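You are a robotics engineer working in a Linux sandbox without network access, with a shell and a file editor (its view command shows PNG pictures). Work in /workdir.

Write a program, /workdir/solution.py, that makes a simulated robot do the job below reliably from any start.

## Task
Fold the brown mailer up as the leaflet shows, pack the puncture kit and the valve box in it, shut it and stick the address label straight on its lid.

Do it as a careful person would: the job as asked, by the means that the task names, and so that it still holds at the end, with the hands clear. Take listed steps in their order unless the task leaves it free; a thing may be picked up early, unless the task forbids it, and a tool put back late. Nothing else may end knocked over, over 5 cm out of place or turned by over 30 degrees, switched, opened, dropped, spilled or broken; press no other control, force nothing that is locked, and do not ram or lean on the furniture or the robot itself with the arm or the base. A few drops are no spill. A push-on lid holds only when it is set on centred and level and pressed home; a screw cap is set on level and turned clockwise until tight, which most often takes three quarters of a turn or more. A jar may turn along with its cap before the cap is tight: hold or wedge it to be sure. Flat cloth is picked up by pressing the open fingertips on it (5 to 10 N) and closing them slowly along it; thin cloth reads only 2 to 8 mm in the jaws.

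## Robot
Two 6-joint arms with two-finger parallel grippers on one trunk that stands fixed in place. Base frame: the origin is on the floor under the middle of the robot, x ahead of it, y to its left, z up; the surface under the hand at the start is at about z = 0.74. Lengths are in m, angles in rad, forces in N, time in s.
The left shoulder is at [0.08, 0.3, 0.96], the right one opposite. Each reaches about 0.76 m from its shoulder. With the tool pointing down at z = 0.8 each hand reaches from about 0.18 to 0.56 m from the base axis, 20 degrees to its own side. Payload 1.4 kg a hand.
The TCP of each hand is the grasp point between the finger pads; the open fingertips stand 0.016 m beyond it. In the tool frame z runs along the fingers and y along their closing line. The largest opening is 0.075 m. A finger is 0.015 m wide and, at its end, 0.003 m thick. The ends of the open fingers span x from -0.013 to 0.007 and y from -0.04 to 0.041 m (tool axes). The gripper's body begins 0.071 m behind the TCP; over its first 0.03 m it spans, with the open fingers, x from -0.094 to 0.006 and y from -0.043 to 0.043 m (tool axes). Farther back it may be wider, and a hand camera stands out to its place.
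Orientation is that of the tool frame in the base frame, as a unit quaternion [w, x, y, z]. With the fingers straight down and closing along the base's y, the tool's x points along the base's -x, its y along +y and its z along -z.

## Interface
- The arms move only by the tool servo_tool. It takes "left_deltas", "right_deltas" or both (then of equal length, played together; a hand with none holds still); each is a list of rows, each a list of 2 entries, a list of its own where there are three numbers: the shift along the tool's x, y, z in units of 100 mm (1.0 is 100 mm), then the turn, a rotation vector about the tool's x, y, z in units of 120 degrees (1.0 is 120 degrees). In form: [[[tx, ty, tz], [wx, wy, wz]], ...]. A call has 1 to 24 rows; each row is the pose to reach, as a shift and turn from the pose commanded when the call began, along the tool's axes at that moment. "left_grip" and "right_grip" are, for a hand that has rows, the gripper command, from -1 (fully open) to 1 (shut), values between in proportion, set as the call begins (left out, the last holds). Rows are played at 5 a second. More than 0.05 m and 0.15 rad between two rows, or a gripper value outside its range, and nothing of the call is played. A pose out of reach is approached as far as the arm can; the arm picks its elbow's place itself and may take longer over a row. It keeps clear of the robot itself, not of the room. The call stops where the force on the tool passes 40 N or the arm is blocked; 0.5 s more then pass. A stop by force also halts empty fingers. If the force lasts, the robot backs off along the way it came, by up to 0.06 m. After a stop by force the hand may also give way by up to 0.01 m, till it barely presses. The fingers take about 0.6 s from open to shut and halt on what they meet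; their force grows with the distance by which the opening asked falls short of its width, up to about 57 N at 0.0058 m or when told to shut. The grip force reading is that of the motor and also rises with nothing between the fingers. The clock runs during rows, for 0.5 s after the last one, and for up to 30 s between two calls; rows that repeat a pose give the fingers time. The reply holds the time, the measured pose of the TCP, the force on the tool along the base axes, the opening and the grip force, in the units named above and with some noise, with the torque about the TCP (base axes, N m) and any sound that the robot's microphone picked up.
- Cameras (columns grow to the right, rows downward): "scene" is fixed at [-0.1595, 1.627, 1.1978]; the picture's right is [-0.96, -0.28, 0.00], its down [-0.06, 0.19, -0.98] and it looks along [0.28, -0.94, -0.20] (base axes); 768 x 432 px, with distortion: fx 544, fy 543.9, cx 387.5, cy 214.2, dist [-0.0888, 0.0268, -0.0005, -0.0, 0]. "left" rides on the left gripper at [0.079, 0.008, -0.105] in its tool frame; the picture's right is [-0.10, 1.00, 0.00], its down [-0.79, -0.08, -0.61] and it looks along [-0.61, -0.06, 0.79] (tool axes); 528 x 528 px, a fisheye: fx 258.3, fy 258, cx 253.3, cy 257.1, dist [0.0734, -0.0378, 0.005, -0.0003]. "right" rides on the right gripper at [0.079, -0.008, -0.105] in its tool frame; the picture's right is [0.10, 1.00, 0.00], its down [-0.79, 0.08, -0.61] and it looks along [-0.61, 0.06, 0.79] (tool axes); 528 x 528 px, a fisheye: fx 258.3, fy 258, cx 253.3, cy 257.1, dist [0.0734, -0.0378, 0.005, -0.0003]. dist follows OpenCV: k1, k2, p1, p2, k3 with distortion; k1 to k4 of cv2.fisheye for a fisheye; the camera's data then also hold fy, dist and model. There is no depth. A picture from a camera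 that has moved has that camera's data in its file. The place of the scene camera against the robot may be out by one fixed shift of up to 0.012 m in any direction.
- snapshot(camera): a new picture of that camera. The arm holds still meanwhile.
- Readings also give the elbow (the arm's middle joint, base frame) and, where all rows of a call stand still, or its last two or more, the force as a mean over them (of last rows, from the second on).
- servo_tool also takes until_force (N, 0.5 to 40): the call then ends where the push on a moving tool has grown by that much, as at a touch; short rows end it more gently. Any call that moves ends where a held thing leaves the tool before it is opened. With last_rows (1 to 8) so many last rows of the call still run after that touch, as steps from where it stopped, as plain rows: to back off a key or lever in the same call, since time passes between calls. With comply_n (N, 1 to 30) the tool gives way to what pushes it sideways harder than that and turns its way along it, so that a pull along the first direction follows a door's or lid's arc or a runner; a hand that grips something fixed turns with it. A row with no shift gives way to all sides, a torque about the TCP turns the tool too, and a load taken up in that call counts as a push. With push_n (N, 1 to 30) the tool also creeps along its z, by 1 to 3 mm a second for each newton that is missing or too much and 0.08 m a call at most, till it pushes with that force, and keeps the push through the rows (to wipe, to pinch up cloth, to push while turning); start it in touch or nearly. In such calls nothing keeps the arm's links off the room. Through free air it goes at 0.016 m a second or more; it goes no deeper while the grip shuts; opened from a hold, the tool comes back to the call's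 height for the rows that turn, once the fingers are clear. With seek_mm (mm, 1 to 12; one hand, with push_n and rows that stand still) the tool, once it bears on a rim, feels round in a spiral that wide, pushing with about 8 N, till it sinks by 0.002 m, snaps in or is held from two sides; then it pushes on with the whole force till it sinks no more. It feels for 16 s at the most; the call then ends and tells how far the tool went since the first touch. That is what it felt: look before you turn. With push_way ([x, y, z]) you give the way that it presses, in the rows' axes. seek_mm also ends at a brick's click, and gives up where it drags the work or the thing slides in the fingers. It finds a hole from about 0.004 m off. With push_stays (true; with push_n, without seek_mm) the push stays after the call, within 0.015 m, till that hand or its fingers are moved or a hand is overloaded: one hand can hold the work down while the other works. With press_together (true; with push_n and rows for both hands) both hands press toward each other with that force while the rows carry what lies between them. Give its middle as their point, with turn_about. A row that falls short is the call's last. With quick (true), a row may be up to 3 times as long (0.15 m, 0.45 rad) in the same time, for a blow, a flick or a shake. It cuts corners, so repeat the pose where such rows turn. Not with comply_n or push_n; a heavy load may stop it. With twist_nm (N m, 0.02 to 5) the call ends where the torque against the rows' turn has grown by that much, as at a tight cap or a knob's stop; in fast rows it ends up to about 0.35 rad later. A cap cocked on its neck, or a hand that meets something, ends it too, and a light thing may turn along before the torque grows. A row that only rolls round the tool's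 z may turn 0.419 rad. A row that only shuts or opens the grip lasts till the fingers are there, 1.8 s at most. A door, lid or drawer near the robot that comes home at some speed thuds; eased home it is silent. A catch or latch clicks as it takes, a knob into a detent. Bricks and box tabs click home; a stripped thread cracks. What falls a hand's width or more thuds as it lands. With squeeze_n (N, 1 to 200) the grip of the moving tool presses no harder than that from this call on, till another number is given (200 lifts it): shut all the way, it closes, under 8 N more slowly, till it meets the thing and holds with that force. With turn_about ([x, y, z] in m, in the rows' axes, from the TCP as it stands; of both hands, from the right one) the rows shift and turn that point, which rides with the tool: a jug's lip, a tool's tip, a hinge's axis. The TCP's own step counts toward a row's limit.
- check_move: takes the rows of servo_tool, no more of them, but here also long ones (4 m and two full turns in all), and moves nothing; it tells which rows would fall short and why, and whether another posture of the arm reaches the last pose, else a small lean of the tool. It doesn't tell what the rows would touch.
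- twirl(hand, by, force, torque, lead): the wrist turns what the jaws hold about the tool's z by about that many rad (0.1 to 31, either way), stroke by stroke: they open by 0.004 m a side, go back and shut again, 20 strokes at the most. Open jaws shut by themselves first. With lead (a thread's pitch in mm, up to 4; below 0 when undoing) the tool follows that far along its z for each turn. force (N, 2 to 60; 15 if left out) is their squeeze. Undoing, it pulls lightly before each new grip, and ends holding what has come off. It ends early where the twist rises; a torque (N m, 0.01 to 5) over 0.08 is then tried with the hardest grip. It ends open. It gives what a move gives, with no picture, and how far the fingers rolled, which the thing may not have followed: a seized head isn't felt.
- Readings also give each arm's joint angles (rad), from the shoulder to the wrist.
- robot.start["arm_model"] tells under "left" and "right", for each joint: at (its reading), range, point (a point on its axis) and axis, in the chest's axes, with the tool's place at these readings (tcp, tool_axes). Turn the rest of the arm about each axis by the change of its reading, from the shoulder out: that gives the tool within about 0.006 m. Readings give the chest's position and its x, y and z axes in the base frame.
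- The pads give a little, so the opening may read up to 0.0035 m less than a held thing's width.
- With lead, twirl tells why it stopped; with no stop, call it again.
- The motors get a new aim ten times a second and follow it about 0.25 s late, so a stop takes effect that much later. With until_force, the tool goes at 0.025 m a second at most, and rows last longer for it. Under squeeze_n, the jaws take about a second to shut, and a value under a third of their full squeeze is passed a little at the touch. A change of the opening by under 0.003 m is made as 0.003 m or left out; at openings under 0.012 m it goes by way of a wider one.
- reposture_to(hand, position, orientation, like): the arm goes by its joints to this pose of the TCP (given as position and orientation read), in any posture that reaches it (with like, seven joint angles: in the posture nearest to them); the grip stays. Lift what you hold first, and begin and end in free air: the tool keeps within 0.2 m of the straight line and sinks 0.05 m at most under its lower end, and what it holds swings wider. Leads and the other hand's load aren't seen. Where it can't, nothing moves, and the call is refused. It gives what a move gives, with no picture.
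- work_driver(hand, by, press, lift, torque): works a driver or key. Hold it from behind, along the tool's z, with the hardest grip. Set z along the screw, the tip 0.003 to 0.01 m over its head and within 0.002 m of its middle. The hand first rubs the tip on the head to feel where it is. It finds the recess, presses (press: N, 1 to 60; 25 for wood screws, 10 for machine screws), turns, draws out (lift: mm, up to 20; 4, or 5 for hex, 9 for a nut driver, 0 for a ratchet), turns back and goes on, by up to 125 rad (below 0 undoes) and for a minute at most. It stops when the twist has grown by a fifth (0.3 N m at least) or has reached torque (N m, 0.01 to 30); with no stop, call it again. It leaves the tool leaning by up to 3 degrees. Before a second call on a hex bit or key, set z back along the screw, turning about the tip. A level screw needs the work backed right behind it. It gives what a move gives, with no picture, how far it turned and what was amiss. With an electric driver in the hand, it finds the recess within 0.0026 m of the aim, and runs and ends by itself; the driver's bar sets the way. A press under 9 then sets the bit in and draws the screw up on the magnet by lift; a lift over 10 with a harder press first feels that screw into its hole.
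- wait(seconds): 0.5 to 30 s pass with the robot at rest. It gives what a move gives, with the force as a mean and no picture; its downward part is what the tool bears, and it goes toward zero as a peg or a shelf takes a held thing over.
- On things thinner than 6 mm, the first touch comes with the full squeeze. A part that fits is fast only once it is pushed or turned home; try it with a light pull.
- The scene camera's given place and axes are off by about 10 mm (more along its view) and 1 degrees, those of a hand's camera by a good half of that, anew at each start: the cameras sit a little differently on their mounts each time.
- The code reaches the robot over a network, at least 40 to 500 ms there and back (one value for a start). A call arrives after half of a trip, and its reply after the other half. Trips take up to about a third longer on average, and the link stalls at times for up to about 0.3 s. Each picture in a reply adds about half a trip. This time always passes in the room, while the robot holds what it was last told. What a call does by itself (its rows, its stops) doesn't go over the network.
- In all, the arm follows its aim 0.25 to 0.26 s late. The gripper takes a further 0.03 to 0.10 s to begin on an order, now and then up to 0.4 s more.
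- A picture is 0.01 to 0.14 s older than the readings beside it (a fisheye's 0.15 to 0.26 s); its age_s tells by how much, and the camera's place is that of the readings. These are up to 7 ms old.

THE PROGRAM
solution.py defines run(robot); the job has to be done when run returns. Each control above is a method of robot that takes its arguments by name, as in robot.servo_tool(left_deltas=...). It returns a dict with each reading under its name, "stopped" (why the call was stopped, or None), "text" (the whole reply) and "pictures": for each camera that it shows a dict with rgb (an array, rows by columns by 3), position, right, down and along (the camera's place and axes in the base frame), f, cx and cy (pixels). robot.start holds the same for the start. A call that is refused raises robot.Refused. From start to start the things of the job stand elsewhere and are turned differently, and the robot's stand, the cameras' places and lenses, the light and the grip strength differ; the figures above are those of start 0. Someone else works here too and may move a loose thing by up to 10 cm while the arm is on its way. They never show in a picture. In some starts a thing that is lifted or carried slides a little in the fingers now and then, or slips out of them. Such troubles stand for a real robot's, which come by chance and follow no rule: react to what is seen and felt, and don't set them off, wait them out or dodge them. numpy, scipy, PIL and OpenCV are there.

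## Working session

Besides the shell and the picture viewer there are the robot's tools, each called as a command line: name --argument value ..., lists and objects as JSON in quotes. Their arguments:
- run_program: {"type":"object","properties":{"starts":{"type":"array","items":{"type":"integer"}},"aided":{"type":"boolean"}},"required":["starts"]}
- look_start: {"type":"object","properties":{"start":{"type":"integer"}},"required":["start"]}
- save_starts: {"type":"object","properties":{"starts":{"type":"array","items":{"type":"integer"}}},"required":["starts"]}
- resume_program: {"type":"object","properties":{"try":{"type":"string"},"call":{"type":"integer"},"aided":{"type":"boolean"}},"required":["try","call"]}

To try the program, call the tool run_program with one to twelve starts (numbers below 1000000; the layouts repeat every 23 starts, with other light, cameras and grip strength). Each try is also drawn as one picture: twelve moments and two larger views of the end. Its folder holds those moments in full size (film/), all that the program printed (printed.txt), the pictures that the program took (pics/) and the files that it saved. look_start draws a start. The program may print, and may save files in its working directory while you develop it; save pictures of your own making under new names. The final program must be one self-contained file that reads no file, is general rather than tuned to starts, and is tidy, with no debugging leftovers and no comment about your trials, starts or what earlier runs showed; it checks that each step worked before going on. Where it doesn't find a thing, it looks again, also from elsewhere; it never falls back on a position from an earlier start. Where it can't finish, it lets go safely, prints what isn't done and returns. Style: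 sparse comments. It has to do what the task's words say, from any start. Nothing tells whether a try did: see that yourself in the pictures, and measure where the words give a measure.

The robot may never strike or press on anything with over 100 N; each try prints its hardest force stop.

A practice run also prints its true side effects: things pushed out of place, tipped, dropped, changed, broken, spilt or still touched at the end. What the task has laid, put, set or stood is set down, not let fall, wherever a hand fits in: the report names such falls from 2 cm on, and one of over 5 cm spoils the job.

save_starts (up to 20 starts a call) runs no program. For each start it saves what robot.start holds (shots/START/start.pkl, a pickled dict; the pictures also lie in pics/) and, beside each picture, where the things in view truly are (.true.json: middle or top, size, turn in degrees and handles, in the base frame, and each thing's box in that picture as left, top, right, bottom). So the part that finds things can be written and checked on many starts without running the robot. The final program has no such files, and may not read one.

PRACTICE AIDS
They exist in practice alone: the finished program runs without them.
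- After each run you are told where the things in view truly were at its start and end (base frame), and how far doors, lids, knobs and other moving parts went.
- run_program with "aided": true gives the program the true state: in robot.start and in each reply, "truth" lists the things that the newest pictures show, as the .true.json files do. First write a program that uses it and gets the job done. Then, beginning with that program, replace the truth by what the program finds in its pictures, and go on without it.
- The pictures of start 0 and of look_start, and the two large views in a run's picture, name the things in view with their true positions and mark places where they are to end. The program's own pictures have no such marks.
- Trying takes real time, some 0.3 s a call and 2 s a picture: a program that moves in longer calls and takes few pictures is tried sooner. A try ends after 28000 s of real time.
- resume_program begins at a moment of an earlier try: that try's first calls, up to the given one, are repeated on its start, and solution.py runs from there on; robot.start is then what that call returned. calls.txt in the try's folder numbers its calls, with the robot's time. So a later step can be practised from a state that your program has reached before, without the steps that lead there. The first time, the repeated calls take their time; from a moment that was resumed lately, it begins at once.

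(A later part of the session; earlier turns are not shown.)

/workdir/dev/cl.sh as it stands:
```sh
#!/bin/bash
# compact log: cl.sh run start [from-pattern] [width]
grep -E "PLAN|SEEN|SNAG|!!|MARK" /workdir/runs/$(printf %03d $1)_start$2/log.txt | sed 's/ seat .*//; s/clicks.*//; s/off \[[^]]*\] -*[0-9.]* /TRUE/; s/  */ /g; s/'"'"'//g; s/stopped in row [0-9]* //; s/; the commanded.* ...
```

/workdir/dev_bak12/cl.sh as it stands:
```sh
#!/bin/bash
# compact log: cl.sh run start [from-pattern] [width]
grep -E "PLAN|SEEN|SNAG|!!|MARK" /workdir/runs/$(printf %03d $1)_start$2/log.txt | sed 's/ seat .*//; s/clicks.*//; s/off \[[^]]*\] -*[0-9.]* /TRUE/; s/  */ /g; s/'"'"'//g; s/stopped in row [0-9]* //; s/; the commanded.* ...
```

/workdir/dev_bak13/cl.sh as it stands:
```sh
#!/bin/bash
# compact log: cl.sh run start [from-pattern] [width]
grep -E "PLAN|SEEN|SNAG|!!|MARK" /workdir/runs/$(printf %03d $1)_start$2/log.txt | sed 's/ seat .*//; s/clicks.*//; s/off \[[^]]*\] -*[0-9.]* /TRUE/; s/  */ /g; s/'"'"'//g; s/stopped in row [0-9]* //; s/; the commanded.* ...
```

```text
truly, at the end (base frame, m): brown mailer inside top [0.381, 0.031, 0.743], turned -97.0 degrees; address label middle [0.376, 0.013, 0.796], turned -98.0 degrees; label feeder middle [0.487, -0.254, 0.777], turned -76.0 degrees; brown mailer left wall top middle [0.387, 0.111, 0.797], turned to 82.9 degrees (shut 90.0, open 0.0); brown mailer left front ear middle [0.353, 0.115, 0.768], turned to 89.5 degrees (shut 90.0, open 0.0); brown mailer left outer wall middle [0.387, 0.114, 0.769], turned to 89.5 degrees (shut 90.0, open 0.0); brown mailer left inner wall middle [0.386, 0.107, 0.77], turned to 96.3 degrees (shut 90.0, open 0.0); brown mailer left lid wing middle [0.385, 0.1, 0.774], turned to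 96.9 degrees (shut 90.0, open 0.0); brown mailer right wall top middle [0.367, -0.048, 0.796], turned to 93.7 degrees (shut 90.0, open 0.0); brown mailer right outer wall middle [0.367, -0.052, 0.769], turned to 89.5 degrees (shut 90.0, open 0.0); brown mailer right front ear middle [0.333, -0.044, 0.768], turned to 89.5 degrees (shut 90.0, open 0.0); brown mailer right inner wall middle [0.367, -0.044, 0.769], turned to 85.6 degrees (shut 90.0, open 0.0); brown mailer right lid wing middle [0.368, -0.039, 0.774], turned to 92.1 degrees (shut 90.0, open 0.0); brown mailer front wall middle [0.316, 0.039, 0.769], turned to 89.4 degrees (shut 90.0, open 0.0); brown mailer tuck flap middle [0.319, 0.039, 0.768], turned to 88.3 degrees (shut 90.0, open 0.0); brown mailer lid middle [0.377, 0.031, 0.794], turned to 91.2 degrees (shut 90.0, open 0.0)
truly, parts that move: brown mailer right front ear turns from 90 (shut) to 0 (open) degrees: -0 at the start, -8.3 to 154.3 on the way, 89.5 at the end; brown mailer right outer wall turns from 90 (shut) to 0 (open) degrees: 0 at the start, 0 to 90.5 on the way, 89.5 at the end; brown mailer left back ear turns from 90 (shut) to 0 (open) degrees: 0 at the start, -70.9 to 147.9 on the way, 89.5 at the end; brown mailer left inner wall turns from 90 (shut) to 0 (open) degrees: 0 at the start, 0 to 108.1 on the way, 96.3 at the end; brown mailer right wall top turns from 90 (shut) to 0 (open) degrees: 0 at the start, -0.7 to 98.5 on the way, 93.7 at the end; brown mailer left wall top turns from 90 (shut) to 0 (open) degrees: 0 at the start, 0 to 98.3 on the way, 82.9 at the end; brown mailer front wall turns from 90 (shut) to 0 (open) degrees: 0 at the start, 0 to 138.6 on the way, 89.4 at the end; brown mailer left outer wall turns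 from 90 (shut) to 0 (open) degrees: 0 at the start, 0 to 90.5 on the way, 89.5 at the end
trying again: snag the right hand can't reach [0.5 0.  1. ]
trying again: snag stopped in row 8 (left hand): the held thing left the tool; the commanded pose is now the measured one
done 34 [] [18.5  2.5 -0. ]

start 13: the program ran to its end; ended at 2034 s after 902 calls; force stops 0; side effects: none; picture: runs/080_start13/film.png
truly, at the start (base frame, m): brown mailer middle [0.39, -0.017, 0.741], turned -42.0 degrees; puncture kit middle [0.247, 0.293, 0.748], turned 168.0 degrees; brown mailer inside top [0.393, -0.014, 0.743], turned -42.0 degrees; valve box middle [0.396, 0.38, 0.748], turned 95.0 degrees; address label middle [0.316, -0.325, 0.815], turned -114.0 degrees; brown mailer front wall middle [0.331, -0.083, 0.741], turned to 0.0 degrees (shut 90.0, open 0.0); brown mailer right front ear middle [0.412, -0.154, 0.741], turned to -0.0 degrees (shut 90.0, open 0.0); brown mailer left front ear middle [0.252, -0.012, 0.741], turned to -0.0 degrees (shut 90.0, open 0.0); brown mailer left back ear middle [0.368, 0.12, 0.741], turned to 0.0 degrees (shut 90.0, open 0.0); brown mailer left lid wing middle [0.44, 0.177, 0.741], turned to 0.0 degrees (shut 90.0, open 0.0); brown mailer left inner wall middle [0.261, 0.097, 0.741], turned to 0.0 degrees (shut 90.0, open 0.0); brown mailer right outer wall middle [0.473, -0.091, 0.741], turned to 0.0 degrees (shut 90.0, open 0.0); brown mailer left wall top middle [0.284, 0.077, 0.741], turned to 0.0 degrees (shut 90.0, open 0.0); brown mailer left outer wall middle [0.307, 0.057, 0.741], turned to 0.0 degrees (shut 90.0, open 0.0); brown mailer right wall top middle [0.496, -0.111, 0.741], turned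 to 0.0 degrees (shut 90.0, open 0.0); label feeder middle [0.34, -0.335, 0.777], turned -114.0 degrees
truly, at the end (base frame, m): brown mailer middle [0.381, 0.163, 0.741], turned -81.0 degrees; puncture kit middle [0.247, 0.293, 0.748], turned 168.0 degrees; brown mailer inside top [0.385, 0.164, 0.743], turned -81.0 degrees; valve box middle [0.396, 0.489, 0.748], turned -152.0 degrees; address label middle [0.316, -0.325, 0.815], turned -114.0 degrees; brown mailer tuck flap middle [0.476, 0.179, 0.937], turned to -1.3 degrees (shut 90.0, open 0.0); brown mailer lid middle [0.461, 0.176, 0.855], turned to -0.7 degrees (shut 90.0, open 0.0); brown mailer right lid wing middle [0.476, 0.085, 0.856], turned to -0.7 degrees (shut 90.0, open 0.0); brown mailer right inner wall middle [0.396, 0.073, 0.8], turned to 69.6 degrees (shut 90.0, open 0.0); brown mailer left lid wing middle [0.446, 0.267, 0.856], turned to 1.0 degrees (shut 90.0, open 0.0); brown mailer front wall middle [0.316, 0.153, 0.768], turned to 80.8 degrees (shut 90.0, open 0.0); brown mailer right front ear middle [0.356, 0.078, 0.772], turned to 88.9 degrees (shut 90.0, open 0.0); brown mailer right wall top middle [0.4, 0.048, 0.788], turned to 40.8 degrees (shut 90.0, open 0.0); brown mailer left front ear middle [0.33, 0.237, 0.772], turned to 88.2 degrees (shut 90.0, open 0.0); brown mailer right back ear middle [0.432, 0.09, 0.772], turned to 88.9 degrees (shut 90.0, open 0.0); brown mailer right outer wall middle [0.397, 0.064, 0.763], turned to 51.9 degrees (shut 90.0, open 0.0)
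truly, parts that move: brown mailer front wall turns from 90 (shut) to 0 (open) degrees: 0 at the start, 0 to 137.6 on the way, 80.8 at the end; brown mailer right front ear turns from 90 (shut) to 0 (open) degrees: -0 at the start, -6.2 to 153.4 on the way, 88.9 at the end; brown mailer left front ear turns from 90 (shut) to 0 (open) degrees: -0 at the start, -6.2 to 152.7 on the way, 88.2 at the end; brown mailer left back ear turns from 90 (shut) to 0 (open) degrees: 0 at the start, -59.7 to 153.4 on the way, 87.5 at the end; brown mailer left lid wing turns from 90 (shut) to 0 (open) degrees: 0 at the start, 0 to 4.1 on the way, 1 at the end; brown mailer left inner wall turns from 90 (shut) to 0 (open) degrees: 0 at the start, 0 to 0 on the way, -0 at the end; brown mailer right outer wall turns from 90 (shut) to 0 (open) degrees: 0 at the start, 0 to 90.5 on the way, 51.9 at the end; brown mailer left wall top turns from 90 (shut) to 0 (open) degrees: 0 at the start, 0 to 0 on the way, -0 at the end
trying again: moved valve box
trying again: snag the left hand can't reach [0.5 0.2 1. ]
trying again: snag the left hand can't reach [0.5 0.2 1. ]
FAILED GiveUp("the step 'roll inner_r' doesn't come off")

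start 14: the program ran to its end; ended at 2135 s after 889 calls; force stops 0; side effects: none; picture: runs/080_start14/film.png
truly, at the start (base frame, m): brown mailer middle [0.361, 0.111, 0.741], turned -132.0 degrees; puncture kit middle [0.262, 0.457, 0.748], turned -169.0 degrees; brown mailer inside top [0.364, 0.109, 0.743], turned -132.0 degrees; valve box middle [0.319, 0.336, 0.748], turned 156.0 degrees; address label middle [0.37, -0.273, 0.815], turned -68.0 degrees; brown mailer right wall top middle [0.267, 0.005, 0.741], turned to 0.0 degrees (shut 90.0, open 0.0); brown mailer right outer wall middle [0.287, 0.029, 0.741], turned to 0.0 degrees (shut 90.0, open 0.0); brown mailer right inner wall middle [0.246, -0.017, 0.741], turned to 0.0 degrees (shut 90.0, open 0.0); brown mailer right back ear middle [0.355, -0.027, 0.741], turned to 0.0 degrees (shut 90.0, open 0.0); brown mailer right front ear middle [0.224, 0.09, 0.741], turned to -0.0 degrees (shut 90.0, open 0.0); brown mailer back wall middle [0.428, 0.052, 0.741], turned to -0.0 degrees (shut 90.0, open 0.0); brown mailer left front ear middle [0.367, 0.25, 0.741], turned to -0.0 degrees (shut 90.0, open 0.0); brown mailer front wall middle [0.295, 0.17, 0.741], turned to 0.0 degrees (shut 90.0, open 0.0); brown mailer right lid wing middle [0.433, -0.076, 0.741], turned to 0.0 degrees (shut 90.0, open 0.0); brown mailer lid middle [0.493, -0.006, 0.741], turned to -0.0 degrees (shut 90.0, open 0.0); brown mailer left wall top middle [0.456, 0.217, 0.741], turned to 0.0 degrees (shut 90.0, open 0.0)
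truly, at the end (base frame, m): brown mailer inside top [0.378, 0.043, 0.743], turned -82.0 degrees; address label middle [0.379, 0.026, 0.796], turned -81.0 degrees; label feeder middle [0.394, -0.263, 0.777], turned -68.0 degrees; brown mailer left wall top middle [0.362, 0.122, 0.797], turned to 82.0 degrees (shut 90.0, open 0.0); brown mailer left outer wall middle [0.362, 0.125, 0.769], turned to 89.5 degrees (shut 90.0, open 0.0); brown mailer left inner wall middle [0.363, 0.118, 0.77], turned to 97.2 degrees (shut 90.0, open 0.0); brown mailer left lid wing middle [0.363, 0.111, 0.774], turned to 96.5 degrees (shut 90.0, open 0.0); brown mailer lid middle [0.374, 0.043, 0.794], turned to 91.1 degrees (shut 90.0, open 0.0); brown mailer right wall top middle [0.386, -0.037, 0.796], turned to 92.6 degrees (shut 90.0, open 0.0); brown mailer front wall middle [0.313, 0.033, 0.769], turned to 89.4 degrees (shut 90.0, open 0.0); brown mailer tuck flap middle [0.316, 0.034, 0.768], turned to 88.4 degrees (shut 90.0, open 0.0); brown mailer right outer wall middle [0.386, -0.04, 0.769], turned to 89.5 degrees (shut 90.0, open 0.0); brown mailer right inner wall middle [0.385, -0.033, 0.769], turned to 86.7 degrees (shut 90.0, open 0.0); brown mailer right lid wing middle [0.384, -0.028, 0.774], turned to 92.5 degrees (shut 90.0, open 0.0); brown mailer back wall middle [0.434, 0.051, 0.769], turned to 91.1 degrees (shut 90.0, open 0.0); mailer leaflet middle [0.691, -0.268, 0.873], turned -91.0 degrees
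truly, parts that move: brown mailer right wall top turns from 90 (shut) to 0 (open) degrees: 0 at the start, -0.3 to 99.2 on the way, 92.6 at the end; brown mailer right outer wall turns from 90 (shut) to 0 (open) degrees: 0 at the start, 0 to 90.5 on the way, 89.5 at the end; brown mailer right inner wall turns from 90 (shut) to 0 (open) degrees: 0 at the start, -0.1 to 110.3 on the way, 86.7 at the end; brown mailer right back ear turns from 90 (shut) to 0 (open) degrees: 0 at the start, -60.9 to 147.6 on the way, 89.5 at the end; brown mailer right front ear turns from 90 (shut) to 0 (open) degrees: -0 at the start, -4.7 to 152.6 on the way, 89.5 at the end; brown mailer back wall turns from 90 (shut) to 0 (open) degrees: -0 at the start, -0 to 156.9 on the way, 91.1 at the end; brown mailer left front ear turns from 90 (shut) to 0 (open) degrees: -0 at the start, -4.7 to 154.7 on the way, 89.5 at the end; brown mailer front wall turns from 90 (shut) to 0 (open) degrees: 0 at the start, 0 to 136.9 on the way, 89.4 at the end
done 33 [] [17.1  3.4 -0. ]

start 15: the program ran to its end; ended at 2333 s after 869 calls; force stops 0; side effects: none; picture: runs/080_start15/film.png
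truly, at the start (base frame, m): brown mailer middle [0.442, 0.047, 0.741], turned -153.0 degrees; puncture kit middle [0.387, 0.247, 0.748], turned -8.0 degrees; brown mailer inside top [0.443, 0.043, 0.743], turned -153.0 degrees; valve box middle [0.505, 0.301, 0.748], turned 96.0 degrees; address label middle [0.325, -0.212, 0.815], turned -91.0 degrees; label feeder middle [0.351, -0.212, 0.777], turned -91.0 degrees; brown mailer right back ear middle [0.386, -0.08, 0.741], turned to 0.0 degrees (shut 90.0, open 0.0); brown mailer right inner wall middle [0.288, -0.032, 0.741], turned to 0.0 degrees (shut 90.0, open 0.0); brown mailer right wall top middle [0.315, -0.018, 0.741], turned to 0.0 degrees (shut 90.0, open 0.0); brown mailer right outer wall middle [0.343, -0.004, 0.741], turned to 0.0 degrees (shut 90.0, open 0.0); brown mailer right lid wing middle [0.44, -0.154, 0.741], turned to 0.0 degrees (shut 90.0, open 0.0); brown mailer front wall middle [0.401, 0.126, 0.741], turned to 0.0 degrees (shut 90.0, open 0.0); brown mailer left front ear middle [0.497, 0.174, 0.741], turned to -0.0 degrees (shut 90.0, open 0.0); brown mailer back wall middle [0.482, -0.033, 0.741], turned to -0.0 degrees (shut 90.0, open 0.0); brown mailer right front ear middle [0.306, 0.076, 0.741], turned to -0.0 degrees (shut 90.0, open 0.0); brown mailer lid middle [0.522, -0.111, 0.741], turned to -0.0 degrees (shut 90.0, open 0.0)
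truly, at the end (base frame, m): brown mailer inside top [0.399, 0.029, 0.743], turned -117.0 degrees; address label middle [0.393, 0.018, 0.796], turned -117.0 degrees; label feeder middle [0.351, -0.212, 0.777], turned -91.0 degrees; brown mailer left front ear middle [0.402, 0.118, 0.768], turned to 89.5 degrees (shut 90.0, open 0.0); brown mailer left wall top middle [0.432, 0.102, 0.797], turned to 85.8 degrees (shut 90.0, open 0.0); brown mailer right wall top middle [0.359, -0.04, 0.796], turned to 92.6 degrees (shut 90.0, open 0.0); brown mailer left outer wall middle [0.434, 0.105, 0.769], turned to 89.5 degrees (shut 90.0, open 0.0); brown mailer left inner wall middle [0.431, 0.099, 0.77], turned to 93.5 degrees (shut 90.0, open 0.0); brown mailer left lid wing middle [0.427, 0.092, 0.774], turned to 100.2 degrees (shut 90.0, open 0.0); brown mailer front wall middle [0.341, 0.059, 0.769], turned to 89.5 degrees (shut 90.0, open 0.0); brown mailer tuck flap middle [0.344, 0.058, 0.768], turned to 88.0 degrees (shut 90.0, open 0.0); brown mailer right outer wall middle [0.358, -0.043, 0.769], turned to 89.5 degrees (shut 90.0, open 0.0); brown mailer right inner wall middle [0.361, -0.037, 0.769], turned to 86.7 degrees (shut 90.0, open 0.0); brown mailer right lid wing middle [0.363, -0.032, 0.774], turned to 93.1 degrees (shut 90.0, open 0.0); brown mailer right front ear middle [0.328, -0.025, 0.768], turned to 89.5 degrees (shut 90.0, open 0.0); brown mailer lid middle [0.397, 0.031, 0.794], turned to 91.5 degrees (shut 90.0, open 0.0)
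truly, parts that move: brown mailer right back ear turns from 90 (shut) to 0 (open) degrees: 0 at the start, -59.9 to 156.5 on the way, 89.5 at the end; brown mailer right inner wall turns from 90 (shut) to 0 (open) degrees: 0 at the start, -0.5 to 108.4 on the way, 86.7 at the end; brown mailer right wall top turns from 90 (shut) to 0 (open) degrees: 0 at the start, -0.7 to 98.5 on the way, 92.6 at the end; brown mailer right outer wall turns from 90 (shut) to 0 (open) degrees: 0 at the start, -0.3 to 90.5 on the way, 89.5 at the end; brown mailer right lid wing turns from 90 (shut) to 0 (open) degrees: 0 at the start, 0 to 157 on the way, 93.1 at the end; brown mailer front wall turns from 90 (shut) to 0 (open) degrees: 0 at the start, 0 to 137.3 on the way, 89.5 at the end; brown mailer left front ear turns from 90 (shut) to 0 (open) degrees: -0 at the start, -5.7 to 148.4 on the way, 89.5 at the end; brown mailer back wall turns from 90 (shut) to 0 (open) degrees: -0 at the start, -0 to 156.5 on the way, 90.7 at the end
done 32 [] [12.7  2.7  0. ]

start 16: the program ran to its end; ended at 1873 s after 796 calls; force stops 0; side effects: none; picture: runs/080_start16/film.png
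truly, at the start (base frame, m): brown mailer middle [0.462, -0.029, 0.741], turned -147.0 degrees; puncture kit middle [0.288, 0.214, 0.748], turned -99.0 degrees; brown mailer inside top [0.464, -0.032, 0.743], turned -147.0 degrees; valve box middle [0.39, 0.232, 0.748], turned 23.0 degrees; address label middle [0.511, -0.396, 0.815], turned -62.0 degrees; brown mailer right inner wall middle [0.318, -0.123, 0.741], turned to 0.0 degrees (shut 90.0, open 0.0); brown mailer right wall top middle [0.344, -0.107, 0.741], turned to 0.0 degrees (shut 90.0, open 0.0); brown mailer right outer wall middle [0.369, -0.09, 0.741], turned to 0.0 degrees (shut 90.0, open 0.0); brown mailer right back ear middle [0.421, -0.161, 0.741], turned to 0.0 degrees (shut 90.0, open 0.0); brown mailer right front ear middle [0.324, -0.014, 0.741], turned to -0.0 degrees (shut 90.0, open 0.0); brown mailer right lid wing middle [0.483, -0.228, 0.741], turned to 0.0 degrees (shut 90.0, open 0.0); brown mailer back wall middle [0.511, -0.103, 0.741], turned to -0.0 degrees (shut 90.0, open 0.0); brown mailer front wall middle [0.414, 0.045, 0.741], turned to 0.0 degrees (shut 90.0, open 0.0); brown mailer lid middle [0.559, -0.176, 0.741], turned to -0.0 degrees (shut 90.0, open 0.0); brown mailer left front ear middle [0.504, 0.103, 0.741], turned to -0.0 degrees (shut 90.0, open 0.0); brown mailer left outer wall middle [0.555, 0.032, 0.741], turned to 0.0 degrees (shut 90.0, open 0.0)
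truly, at the end (base frame, m): brown mailer middle [0.399, -0.143, 0.741], turned -31.0 degrees; address label middle [0.416, -0.147, 0.797], turned -30.0 degrees; brown mailer left wall top middle [0.33, -0.101, 0.797], turned to 83.4 degrees (shut 90.0, open 0.0); brown mailer lid middle [0.399, -0.142, 0.794], turned to 90.8 degrees (shut 90.0, open 0.0); brown mailer left lid wing middle [0.339, -0.107, 0.774], turned to 97.4 degrees (shut 90.0, open 0.0); brown mailer left inner wall middle [0.333, -0.103, 0.77], turned to 95.8 degrees (shut 90.0, open 0.0); brown mailer left outer wall middle [0.327, -0.099, 0.769], turned to 89.5 degrees (shut 90.0, open 0.0); brown mailer front wall middle [0.367, -0.196, 0.769], turned to 89.0 degrees (shut 90.0, open 0.0); brown mailer tuck flap middle [0.368, -0.193, 0.768], turned to 88.8 degrees (shut 90.0, open 0.0); brown mailer back wall middle [0.43, -0.09, 0.769], turned to 91.4 degrees (shut 90.0, open 0.0); brown mailer right wall top middle [0.467, -0.184, 0.797], turned to 83.8 degrees (shut 90.0, open 0.0); brown mailer right inner wall middle [0.464, -0.182, 0.77], turned to 95.4 degrees (shut 90.0, open 0.0); brown mailer right outer wall middle [0.47, -0.186, 0.769], turned to 89.5 degrees (shut 90.0, open 0.0); label feeder middle [0.534, -0.384, 0.777], turned -62.0 degrees
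truly, parts that move: brown mailer right inner wall turns from 90 (shut) to 0 (open) degrees: 0 at the start, -0.2 to 109.9 on the way, 95.4 at the end; brown mailer right wall top turns from 90 (shut) to 0 (open) degrees: 0 at the start, -0.5 to 98.3 on the way, 83.8 at the end; brown mailer right outer wall turns from 90 (shut) to 0 (open) degrees: 0 at the start, 0 to 90.5 on the way, 89.5 at the end; brown mailer right back ear turns from 90 (shut) to 0 (open) degrees: 0 at the start, -67.9 to 151.2 on the way, 89.5 at the end; brown mailer right front ear turns from 90 (shut) to 0 (open) degrees: -0 at the start, -6.2 to 154 on the way, 89.5 at the end; brown mailer right lid wing turns from 90 (shut) to 0 (open) degrees: 0 at the start, 0 to 156.2 on the way, 93 at the end; brown mailer back wall turns from 90 (shut) to 0 (open) degrees: -0 at the start, -0 to 159 on the way, 91.4 at the end; brown mailer front wall turns from 90 (shut) to 0 (open) degrees: 0 at the start, 0 to 137.6 on the way, 89 at the end
trying again: snag out of reach
trying again: snag out of reach
trying again: missing label
FAILED GiveUp('the label is nowhere to be seen')

start 17: the program ran to its end; ended at 2347 s after 921 calls; force stops 0; side effects: none; picture: runs/080_start17/film.png
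truly, at the start (base frame, m): brown mailer middle [0.366, 0.132, 0.741], turned 158.0 degrees; puncture kit middle [0.24, 0.413, 0.748], turned -143.0 degrees; brown mailer inside top [0.364, 0.128, 0.743], turned 158.0 degrees; valve box middle [0.381, 0.346, 0.748], turned 74.0 degrees; address label middle [0.271, -0.234, 0.815], turned -117.0 degrees; brown mailer lid middle [0.3, -0.032, 0.741], turned to -0.0 degrees (shut 90.0, open 0.0); brown mailer right lid wing middle [0.214, 0.001, 0.741], turned to 0.0 degrees (shut 90.0, open 0.0); brown mailer back wall middle [0.333, 0.049, 0.741], turned to -0.0 degrees (shut 90.0, open 0.0); brown mailer right back ear middle [0.234, 0.09, 0.741], turned to 0.0 degrees (shut 90.0, open 0.0); brown mailer tuck flap middle [0.269, -0.109, 0.741], turned to -0.0 degrees (shut 90.0, open 0.0); brown mailer left lid wing middle [0.385, -0.067, 0.741], turned to 0.0 degrees (shut 90.0, open 0.0); brown mailer right front ear middle [0.298, 0.253, 0.741], turned to -0.0 degrees (shut 90.0, open 0.0); brown mailer right outer wall middle [0.262, 0.173, 0.741], turned to 0.0 degrees (shut 90.0, open 0.0); brown mailer left back ear middle [0.433, 0.011, 0.741], turned to 0.0 degrees (shut 90.0, open 0.0); brown mailer right wall top middle [0.234, 0.185, 0.741], turned to 0.0 degrees (shut 90.0, open 0.0); brown mailer right inner wall middle [0.206, 0.196, 0.741], turned to 0.0 degrees (shut 90.0, open 0.0)
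truly, at the end (base frame, m): brown mailer inside top [0.384, 0.026, 0.743], turned -84.0 degrees; address label middle [0.381, 0.008, 0.796], turned -85.0 degrees; label feeder middle [0.294, -0.246, 0.777], turned -117.0 degrees; brown mailer left wall top middle [0.372, 0.106, 0.797], turned to 83.3 degrees (shut 90.0, open 0.0); brown mailer left front ear middle [0.338, 0.102, 0.768], turned to 89.5 degrees (shut 90.0, open 0.0); brown mailer left outer wall middle [0.372, 0.109, 0.769], turned to 89.5 degrees (shut 90.0, open 0.0); brown mailer left inner wall middle [0.372, 0.102, 0.77], turned to 95.9 degrees (shut 90.0, open 0.0); brown mailer left lid wing middle [0.373, 0.096, 0.774], turned to 95.0 degrees (shut 90.0, open 0.0); brown mailer right wall top middle [0.388, -0.054, 0.796], turned to 92.5 degrees (shut 90.0, open 0.0); brown mailer right outer wall middle [0.389, -0.057, 0.769], turned to 89.5 degrees (shut 90.0, open 0.0); brown mailer right inner wall middle [0.388, -0.05, 0.769], turned to 86.7 degrees (shut 90.0, open 0.0); brown mailer right lid wing middle [0.387, -0.045, 0.774], turned to 93.4 degrees (shut 90.0, open 0.0); brown mailer lid middle [0.381, 0.026, 0.794], turned to 91.1 degrees (shut 90.0, open 0.0); brown mailer front wall middle [0.319, 0.019, 0.769], turned to 89.4 degrees (shut 90.0, open 0.0); brown mailer tuck flap middle [0.322, 0.02, 0.768], turned to 88.4 degrees (shut 90.0, open 0.0); mailer leaflet middle [0.633, -0.268, 0.873], turned -108.0 degrees
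truly, parts that move: brown mailer lid turns from 90 (shut) to 0 (open) degrees: -0 at the start, -2.1 to 91.5 on the way, 91.1 at the end; brown mailer right lid wing turns from 90 (shut) to 0 (open) degrees: 0 at the start, -1.3 to 156.9 on the way, 93.4 at the end; brown mailer back wall turns from 90 (shut) to 0 (open) degrees: -0 at the start, -0 to 158.1 on the way, 91.1 at the end; brown mailer right back ear turns from 90 (shut) to 0 (open) degrees: 0 at the start, -65.2 to 153.4 on the way, 89.5 at the end; brown mailer tuck flap turns from 90 (shut) to 0 (open) degrees: -0 at the start, -4.7 to 132.3 on the way, 88.4 at the end; brown mailer left lid wing turns from 90 (shut) to 0 (open) degrees: 0 at the start, -2.6 to 159.4 on the way, 95 at the end; brown mailer right front ear turns from 90 (shut) to 0 (open) degrees: -0 at the start, -6.9 to 158.2 on the way, 89.5 at the end; brown mailer right outer wall turns from 90 (shut) to 0 (open) degrees: 0 at the start, 0 to 90.5 on the way, 89.5 at the end
trying again: moved puncture kit
done 35 [] [19.5 -1.3 -0. ]

start 18: the program ran to its end; ended at 2320 s after 894 calls; force stops 0; side effects: none; picture: runs/080_start18/film.png
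truly, at the start (base frame, m): brown mailer middle [0.366, 0.102, 0.741], turned 163.0 degrees; puncture kit middle [0.329, 0.413, 0.748], turned 132.0 degrees; brown mailer inside top [0.365, 0.098, 0.743], turned 163.0 degrees; valve box middle [0.477, 0.404, 0.748], turned -118.0 degrees; address label middle [0.432, -0.251, 0.815], turned -115.0 degrees; brown mailer right lid wing middle [0.226, -0.042, 0.741], turned to 0.0 degrees (shut 90.0, open 0.0); brown mailer lid middle [0.315, -0.067, 0.741], turned to -0.0 degrees (shut 90.0, open 0.0); brown mailer back wall middle [0.34, 0.016, 0.741], turned to -0.0 degrees (shut 90.0, open 0.0); brown mailer right back ear middle [0.238, 0.049, 0.741], turned to 0.0 degrees (shut 90.0, open 0.0); brown mailer tuck flap middle [0.291, -0.147, 0.741], turned to -0.0 degrees (shut 90.0, open 0.0); brown mailer right outer wall middle [0.26, 0.134, 0.741], turned to 0.0 degrees (shut 90.0, open 0.0); brown mailer left lid wing middle [0.403, -0.096, 0.741], turned to 0.0 degrees (shut 90.0, open 0.0); brown mailer right wall top middle [0.23, 0.143, 0.741], turned to 0.0 degrees (shut 90.0, open 0.0); brown mailer left back ear middle [0.443, -0.013, 0.741], turned to 0.0 degrees (shut 90.0, open 0.0); brown mailer right inner wall middle [0.201, 0.151, 0.741], turned to 0.0 degrees (shut 90.0, open 0.0); brown mailer right front ear middle [0.289, 0.217, 0.741], turned to -0.0 degrees (shut 90.0, open 0.0)
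truly, at the end (base frame, m): brown mailer inside top [0.392, 0.025, 0.743], turned -99.0 degrees; address label middle [0.387, 0.008, 0.796], turned -100.0 degrees; label feeder middle [0.456, -0.262, 0.777], turned -115.0 degrees; brown mailer left wall top middle [0.401, 0.105, 0.797], turned to 89.2 degrees (shut 90.0, open 0.0); brown mailer left front ear middle [0.367, 0.11, 0.768], turned to 89.5 degrees (shut 90.0, open 0.0); brown mailer left outer wall middle [0.401, 0.108, 0.769], turned to 89.5 degrees (shut 90.0, open 0.0); brown mailer left inner wall middle [0.4, 0.101, 0.77], turned to 90.0 degrees (shut 90.0, open 0.0); brown mailer left lid wing middle [0.399, 0.094, 0.774], turned to 97.5 degrees (shut 90.0, open 0.0); brown mailer right wall top middle [0.375, -0.054, 0.796], turned to 92.6 degrees (shut 90.0, open 0.0); brown mailer right outer wall middle [0.375, -0.057, 0.769], turned to 89.5 degrees (shut 90.0, open 0.0); brown mailer right inner wall middle [0.376, -0.05, 0.769], turned to 86.7 degrees (shut 90.0, open 0.0); brown mailer right lid wing middle [0.376, -0.045, 0.774], turned to 90.5 degrees (shut 90.0, open 0.0); brown mailer front wall middle [0.327, 0.035, 0.769], turned to 89.4 degrees (shut 90.0, open 0.0); brown mailer tuck flap middle [0.33, 0.035, 0.768], turned to 88.5 degrees (shut 90.0, open 0.0); brown mailer lid middle [0.389, 0.026, 0.794], turned to 91.1 degrees (shut 90.0, open 0.0); brown mailer back wall middle [0.448, 0.016, 0.769], turned to 91.1 degrees (shut 90.0, open 0.0)
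truly, parts that move: brown mailer right lid wing turns from 90 (shut) to 0 (open) degrees: 0 at the start, 0 to 152.2 on the way, 90.5 at the end; brown mailer lid turns from 90 (shut) to 0 (open) degrees: -0 at the start, -2.3 to 91.5 on the way, 91.1 at the end; brown mailer back wall turns from 90 (shut) to 0 (open) degrees: -0 at the start, -0 to 148.4 on the way, 91.1 at the end; brown mailer right back ear turns from 90 (shut) to 0 (open) degrees: 0 at the start, -29.3 to 152.2 on the way, 89.5 at the end; brown mailer tuck flap turns from 90 (shut) to 0 (open) degrees: -0 at the start, -6.1 to 143.8 on the way, 88.5 at the end; brown mailer right outer wall turns from 90 (shut) to 0 (open) degrees: 0 at the start, 0 to 90.5 on the way, 89.5 at the end; brown mailer left lid wing turns from 90 (shut) to 0 (open) degrees: 0 at the start, 0 to 165 on the way, 97.5 at the end; brown mailer right wall top turns from 90 (shut) to 0 (open) degrees: 0 at the start, -0.8 to 97.7 on the way, 92.6 at the end
done 34 [] [16.2  2.8 -0. ]

start 19: the program ran to its end; ended at 1318 s after 466 calls; force stops 0; side effects: none; picture: runs/080_start19/film.png
truly, at the start (base frame, m): brown mailer middle [0.457, 0.023, 0.741], turned 153.0 degrees; puncture kit middle [0.224, 0.216, 0.748], turned 170.0 degrees; brown mailer inside top [0.455, 0.02, 0.743], turned 153.0 degrees; valve box middle [0.263, 0.34, 0.748], turned -77.0 degrees; address label middle [0.317, -0.369, 0.815], turned -106.0 degrees; brown mailer right front ear middle [0.4, 0.149, 0.741], turned to -0.0 degrees (shut 90.0, open 0.0); brown mailer right inner wall middle [0.303, 0.1, 0.741], turned to 0.0 degrees (shut 90.0, open 0.0); brown mailer right wall top middle [0.33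, 0.086, 0.741], turned to 0.0 degrees (shut 90.0, open 0.0); brown mailer right outer wall middle [0.358, 0.073, 0.741], turned to 0.0 degrees (shut 90.0, open 0.0); brown mailer right lid wing middle [0.295, -0.095, 0.741], turned to 0.0 degrees (shut 90.0, open 0.0); brown mailer right back ear middle [0.322, -0.008, 0.741], turned to 0.0 degrees (shut 90.0, open 0.0); brown mailer front wall middle [0.497, 0.102, 0.741], turned to 0.0 degrees (shut 90.0, open 0.0); brown mailer lid middle [0.378, -0.135, 0.741], turned to -0.0 degrees (shut 90.0, open 0.0); brown mailer back wall middle [0.417, -0.057, 0.741], turned to -0.0 degrees (shut 90.0, open 0.0); brown mailer tuck flap middle [0.341, -0.21, 0.741], turned to -0.0 degrees (shut 90.0, open 0.0); brown mailer left lid wing middle [0.46, -0.177, 0.741], turned to 0.0 degrees (shut 90.0, open 0.0)
truly, at the end (base frame, m): brown mailer middle [0.478, 0.032, 0.741], turned 168.0 degrees; puncture kit middle [0.224, 0.216, 0.748], turned 170.0 degrees; brown mailer inside top [0.478, 0.028, 0.743], turned 168.0 degrees; valve box middle [0.263, 0.34, 0.748], turned -77.0 degrees; address label middle [0.317, -0.369, 0.815], turned -106.0 degrees; brown mailer right back ear middle [0.356, -0.03, 0.751], turned to 0.0 degrees (shut 90.0, open 0.0); brown mailer right outer wall middle [0.37, 0.055, 0.742], turned to 0.6 degrees (shut 90.0, open 0.0); brown mailer right wall top middle [0.34, 0.061, 0.742], turned to 0.4 degrees (shut 90.0, open 0.0); brown mailer right front ear middle [0.387, 0.119, 0.767], turned to -1.0 degrees (shut 90.0, open 0.0); brown mailer right lid wing middle [0.353, -0.116, 0.783], turned to 0.1 degrees (shut 90.0, open 0.0); brown mailer right inner wall middle [0.31, 0.067, 0.743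], turned to -0.0 degrees (shut 90.0, open 0.0); brown mailer back wall middle [0.46, -0.054, 0.751], turned to 20.8 degrees (shut 90.0, open 0.0); brown mailer front wall middle [0.492, 0.097, 0.768], turned to 79.5 degrees (shut 90.0, open 0.0); brown mailer lid middle [0.444, -0.133, 0.782], turned to 0.0 degrees (shut 90.0, open 0.0); label feeder middle [0.342, -0.376, 0.777], turned -106.0 degrees; brown mailer tuck flap middle [0.428, -0.21, 0.812], turned to 0.1 degrees (shut 90.0, open 0.0)
truly, parts that move: brown mailer right front ear turns from 90 (shut) to 0 (open) degrees: -0 at the start, -3.5 to -0 on the way, -1 at the end; brown mailer right inner wall turns from 90 (shut) to 0 (open) degrees: 0 at the start, 0 to 0 on the way, -0 at the end; brown mailer right wall top turns from 90 (shut) to 0 (open) degrees: 0 at the start, 0 to 0.5 on the way, 0.4 at the end; brown mailer right outer wall turns from 90 (shut) to 0 (open) degrees: 0 at the start, -0.1 to 2.1 on the way, 0.6 at the end; brown mailer right lid wing turns from 90 (shut) to 0 (open) degrees: 0 at the start, 0 to 0.1 on the way, 0.1 at the end; brown mailer right back ear turns from 90 (shut) to 0 (open) degrees: 0 at the start, 0 to 0 on the way, 0 at the end; brown mailer front wall turns from 90 (shut) to 0 (open) degrees: 0 at the start, 0 to 136.3 on the way, 79.5 at the end; brown mailer lid turns from 90 (shut) to 0 (open) degrees: -0 at the start, -2.6 to 0.5 on the way, 0 at the end
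FAILED GiveUp("the step 'tilt back' doesn't come off")
```

```bash
cd /workdir/dev; echo == 0; ./cl.sh 80 0 . 200 | cut -c1-200 | awk 'NR<6 || /SNAG/'; echo == 13; ./cl.sh 80 13 m12@ 330; echo == 16; ./cl.sh 80 16 . 250| tail -12; echo == 19; ./cl.sh 80 19 . 230
```

```text
== 0
cal@31 aside puncture kit 5 aside puncture kit 5 |SNAG Moved puncture kit =>  0.97 [ 349.1 94.3 -104.7] {} TRUE{} 
m1@63 aside valve box 1 =>  0.98 [ 348.4 95.4 -104.9] {} TRUE{} 
m2@87 Slide 24.6  =>  0.97 [352. 133.8 -85.9] {} TRUE{} 
m3@106 Slide 22.8  =>  0.98 [349.6 128.5 -85.2] {} TRUE{} 
m4@127 Slide 23.9  =>  0.98 [345.7 131.5 -84.1] {} TRUE{} 
m24@645 aside puncture kit 6 aside puncture kit 6 |SNAG Snag the left hand cant reach [0.5 0.4 0.8] =>  0.97 [375.7 283.1 -74.7] {back_ear_l: 83} TRUE{top_r: (90, 93), inner_r: (90, 86)} 
m25@656 aside puncture kit 5 aside puncture kit 5 |SNAG Snag the left hand cant reach [0.5 0.4 0.8] =>  0.97 [376.6 282. -74.7] {back_ear_l: 86} TRUE{top_r: (90, 93), inner_r: (90, 86)} 
m26@664 aside puncture kit 6 aside puncture kit 6 |SNAG Snag the left hand cant reach [0.5 0.4 0.8] =>  0.97 [376.8 282. -74.7] {} TRUE{top_r: (90, 93), inner_r: (90, 86)} 
m27@672 aside puncture kit 6 aside puncture kit 6 |SNAG Snag the left hand cant reach [0.5 0.4 0.8] =>  0.96 [376. 282.7 -74.6] {} TRUE{top_r: (90, 93), inner_r: (90, 86)} 
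m28@680 aside puncture kit 6 aside puncture kit 6 |SNAG Snag the left hand cant reach [0.5 0.4 0.8] =>  0.95 [375.9 283. -74.7] {back_ear_l: 82} TRUE{top_r: (90, 93), inner_r: (90, 86)} 
m29@691 aside puncture kit 5 aside puncture kit 5 |SNAG Snag the left hand cant reach [0.5 0.4 0.8] =>  0.97 [376.4 282.4 -74.7] {back_ear_l: 86} TRUE{top_r: (90, 93), inner_r: (90, 86)} 
m30@699 aside puncture kit 6 aside puncture kit 6 |SNAG Snag the left hand cant reach [0.5 0.4 0.8] =>  0.98 [375.7 282.7 -74.6] {back_ear_l: 83} TRUE{top_r: (90, 93), inner_r: (90, 86)} 
m31@710 aside puncture kit 6 aside puncture kit 6 |SNAG Snag the left hand cant reach [0.5 0.4 0.8] =>  0.97 [376.1 282.2 -74.7] {back_ear_l: 86} TRUE{top_r: (90, 93), inner_r: (90, 86)} 
m36@852 Pack valve box 2 |SNAG Missing valve box =>  0.92 [370.1 281. -74. ] {} TRUE{top_r: (90, 93), top_l: (90, 82), inner_l: (90, 97)} 
== 13
m12@333 aside valve box 6 |SNAG Moved valve box =>  0.85 [ 404.2 58.2 -103.1] {wing_l: 6} TRUE{wing_l: (6, 1)} 
m13@348 aside valve box 6 =>  0.98 [ 403.9 58.3 -103.2] {wing_l: 1} TRUE{back_ear_l: (92, 88)} 
m14@378 Carry 30.0  =>  0.96 [421. 158.1 -89.6] {} TRUE{} 
m15@398 Roll inner_r 21.2 r | !! (right hand): the held thing left the tool | !! (right hand): the held thing left the tool =>  0.95 [414. 164.5 -88.4] {front: 81, back: 89, front_ear_r: 100, back_ear_r: 102, outer_r: 50, top_r: 51, inner_r: 61} TRUE{front_ear_r: (100, 89), back_ear_r: (102, 89), top_r: (51, 41), inner_r: (61, 6
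m16@473 Roll inner_r 20.9 r | !! (right hand): the held thing left the tool =>  0.98 [412.2 164.5 -87. ] {front_ear_r: 97, back_ear_r: 99, top_r: 48} TRUE{front_ear_r: (97, 89), back_ear_r: (99, 89), top_r: (48, 41), inner_r: (61, 69)} 
m17@540 Roll inner_r 21.2 r | !! (right hand): the held thing left the tool =>  0.96 [408. 168. -86.2] {front_ear_r: 94, back_ear_r: 97} TRUE{front_ear_r: (94, 89), back_ear_r: (97, 89), top_r: (49, 41), inner_r: (61, 69)} 
m18@603 Pinch tuck 25.6 l |SNAG Snag the left hand cant reach [0.5 0.2 1. ] =>  0.98 [406.5 168.2 -85.5] {back: 85, front_ear_r: 92, top_r: 44, inner_r: 65} TRUE{front_ear_r: (92, 89), back_ear_r: (97, 89), top_r: (44, 41), inner_r: (65, 69)} 
m19@630 Roll inner_r 18.5 r | !! (right hand): the held thing left the tool | !! (right hand): the held thing left the tool =>  0.96 [396.9 172.8 -83.5] {back: 91, back_ear_r: 90} TRUE{front_ear_r: (93, 89), top_r: (43, 41), inner_r: (66, 69)} 
m20@692 Pinch tuck 27.2 l =>  0.92 [393.2 173.4 -83.3] {back: 82, front_ear_r: 85, top_r: 41} TRUE{front_ear_r: (85, 89)} 
m21@712 Roll inner_r 21.0 r | !! (right hand): the held thing left the tool | !! (right hand): the held thing left the tool =>  0.98 [382. 171.8 -82.6] {back: 88, front_ear_r: 92, back_ear_r: 95, top_r: 46, inner_r: 64} TRUE{front_ear_r: (92, 89), back_ear_r: (95, 89), top_r: (46, 41), inner_r: (64, 70)} 
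m22@781 Pinch tuck 26.5 l |SNAG Snag the left hand cant reach [0.5 0.2 1. ] =>  0.96 [376.7 172. -82.1] {back: 81, tuck: -1, front_ear_r: 95, top_r: 42, inner_r: 69} TRUE{top_l: (-3, 0), inner_l: (3, 0)} 
m23@802 Pinch back_ear_l 5.0 l =>  0.88 [379.4 172. -81.2] {back: 92, front_ear_r: 99, back_ear_r: 92} TRUE{front_ear_r: (99, 89), back_ear_r: (92, 89)} 
m24@819 Roll inner_r 21.2 r | !! (right hand): the held thing left the tool =>  0.97 [373.7 167.4 -80.2] {front_ear_r: 94, back_ear_r: 88} TRUE{front_ear_r: (94, 89)} 
m25@881 Pinch tuck 28.8 l =>  0.98 [370.1 167. -79.4] {back: 81, front_ear_r: 91, back_ear_l: 90} TRUE{} 
m26@902 Roll inner_r 20.0 r
== 16
m14@415 Roll inner_l 22.2 l | !! None [heard: click, click] =>  0.97 [408.2 42.8 -91.4] {back_ear_l: 90, outer_l: 90, top_l: 90, inner_l: 90} TRUE{top_r: (90, 84), inner_r: (90, 95), top_l: (90, 81), inner_l: (90, 98)} 
m15@465 Seat top_l 25.7 l =>  0.97 [409.6 43.2 -90.9] {} TRUE{top_r: (90, 84), inner_r: (90, 95), top_l: (90, 83), inner_l: (90, 96)} 
m16@478 Pack puncture kit 2 =>  0.98 [410.7 44.2 -91.2] {} TRUE{top_r: (90, 84), inner_r: (90, 95), top_l: (90, 83), inner_l: (90, 96)} 
m17@510 Pack valve box 2 =>  0.96 [411.1 42.4 -91.1] {} TRUE{top_r: (90, 84), inner_r: (90, 95)} 
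m18@537 Wing wing_r 24.1 r =>  0.97 [412.7 41.6 -91.9] {wing_r: 94} TRUE{top_r: (90, 84), inner_r: (90, 95), top_l: (90, 83), inner_l: (90, 96)} 
m19@572 Wing wing_l 24.4 l =>  0.99 [411. 42.7 -92.2] {wing_l: 99} TRUE{top_r: (90, 84), inner_r: (90, 95), top_l: (90, 83), inner_l: (90, 96)} 
m20@606 Crease tuck 14.4 r =>  0.99 [410.9 41.4 -92.5] {tuck: 51} TRUE{top_r: (90, 84), inner_r: (90, 95), top_l: (90, 83), inner_l: (90, 96)} 
m21@641 Carry 13.3  =>  0.96 [ 403.9 -139.3 -37.6] {tuck: 54} TRUE{tuck: (54, 50), top_r: (90, 84), inner_r: (90, 95), top_l: (90, 83)} 
m22@660 Shut lid 19.3 l | !! (left hand): the held thing left the tool =>  0.94 [ 393.2 -145. -31.1] {lid: 77, tuck: 89} TRUE{tuck: (89, 99), top_r: (90, 84), top_l: (90, 83), inner_l: (90, 96)} 
m23@704 Dab lid 25.9 r =>  0.90 [ 393.6 -141.7 -31. ] {lid: 82} TRUE{tuck: (90, 97), top_r: (90, 84), inner_r: (90, 95), top_l: (90, 83), inner_l: (90, 96)} 
m24@723 Label label 24.7 r =>  0.97 [ 393.9 -141.8 -30.8] {lid: 88} TRUE{lid: (88, 91), top_r: (90, 84), inner_r: (90, 95), top_l: (90, 83), inner_l: (90, 96)} 
m25@757 Label label 23.2 r |SNAG Missing label
== 19
cal@31 Slide 30.0  =>  0.98 [473.4 31.4 170. ] {} TRUE{} 
m1@51 Prise front 24.1 l =>  0.97 [473.2 32.4 170. ] {front: 9} TRUE{} 
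m2@68 Tilt back 25.4 l =>  0.95 [475.8 34.4 170.3] {back: 32, rock: 33} TRUE{} 
m3@98 Flatten rock 27.8 r =>  0.90 [476.4 35.6 169.1] {rock: 0} TRUE{} 
m4@111 Front front 25.4 l =>  0.91 [476.5 35.1 169.2] {front: 79} TRUE{} 
m5@143 Back back 10.8 r =>  0.95 [479.1 33.9 169.1] {back: 19, back_ear_r: 3} TRUE{back_ear_r: (3, 0)} 
m6@175 Tilt back 24.9 l =>  0.88 [479.7 34.1 168.6] {front: 40, back: 36, front_ear_l: -4, rock: 35} TRUE{front: (40, 77), back: (36, 23), front_ear_l: (-4, -1)} 
m7@205 Flatten rock 26.7 r =>  0.92 [478.5 35.3 168.7] {front: 74, back: 23, front_ear_l: 0, rock: 0} TRUE{front: (74, 77)} 
m8@219 Tilt back 24.9 l =>  0.83 [478.4 35.3 168.8] {back: 37, front_ear_l: 33, rock: 37} TRUE{front: (73, 80), back: (37, 27), front_ear_l: (33, -1)} 
m9@251 Flatten rock 26.6 l =>  0.98 [477.8 37.1 168.9] {front: 79, back: 28, front_ear_l: 0, rock: 0} TRUE{} 
m10@263 Back back 16.0 r =>  0.96 [478.9 36.4 168.9] {back: 16, back_ear_r: 7} TRUE{back_ear_r: (7, 0)} 
m11@296 Tilt back 24.6 l =>  0.96 [477.8 35.4 168.8] {back: 25, back_ear_r: 0, rock: 25} TRUE{} 
m12@327 Flatten rock 26.7 l =>  0.97 [475.9 36.7 169. ] {rock: 0} TRUE{} 
m13@339 Back back 12.3 r =>  0.96 [477.7 36.6 168.6] {back: 14, back_ear_r: 7} TRUE{back_ear_r: (7, 0)} 
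m14@373 Tilt back 24.0 l =>  0.98 [477.9 35.7 168.4] {back: 22, back_ear_r: 2, rock: 21} TRUE{} 
m15@404 Flatten rock 27.7 r =>  0.93 [476.8 35.7 168.4] {rock: 0} TRUE{} 
m16@418 Tilt back 23.5 l =>  0.98 [478. 36.2 168.6] {back: 21, rock: 20} TRUE{top_l: (-3, 0)} 
m17@451 Flatten rock 27.6 r =>  0.93 [477.1 36.9 168.7] {rock: 0} TRUE{} 
m18@466 Tilt back 24.8 l
```

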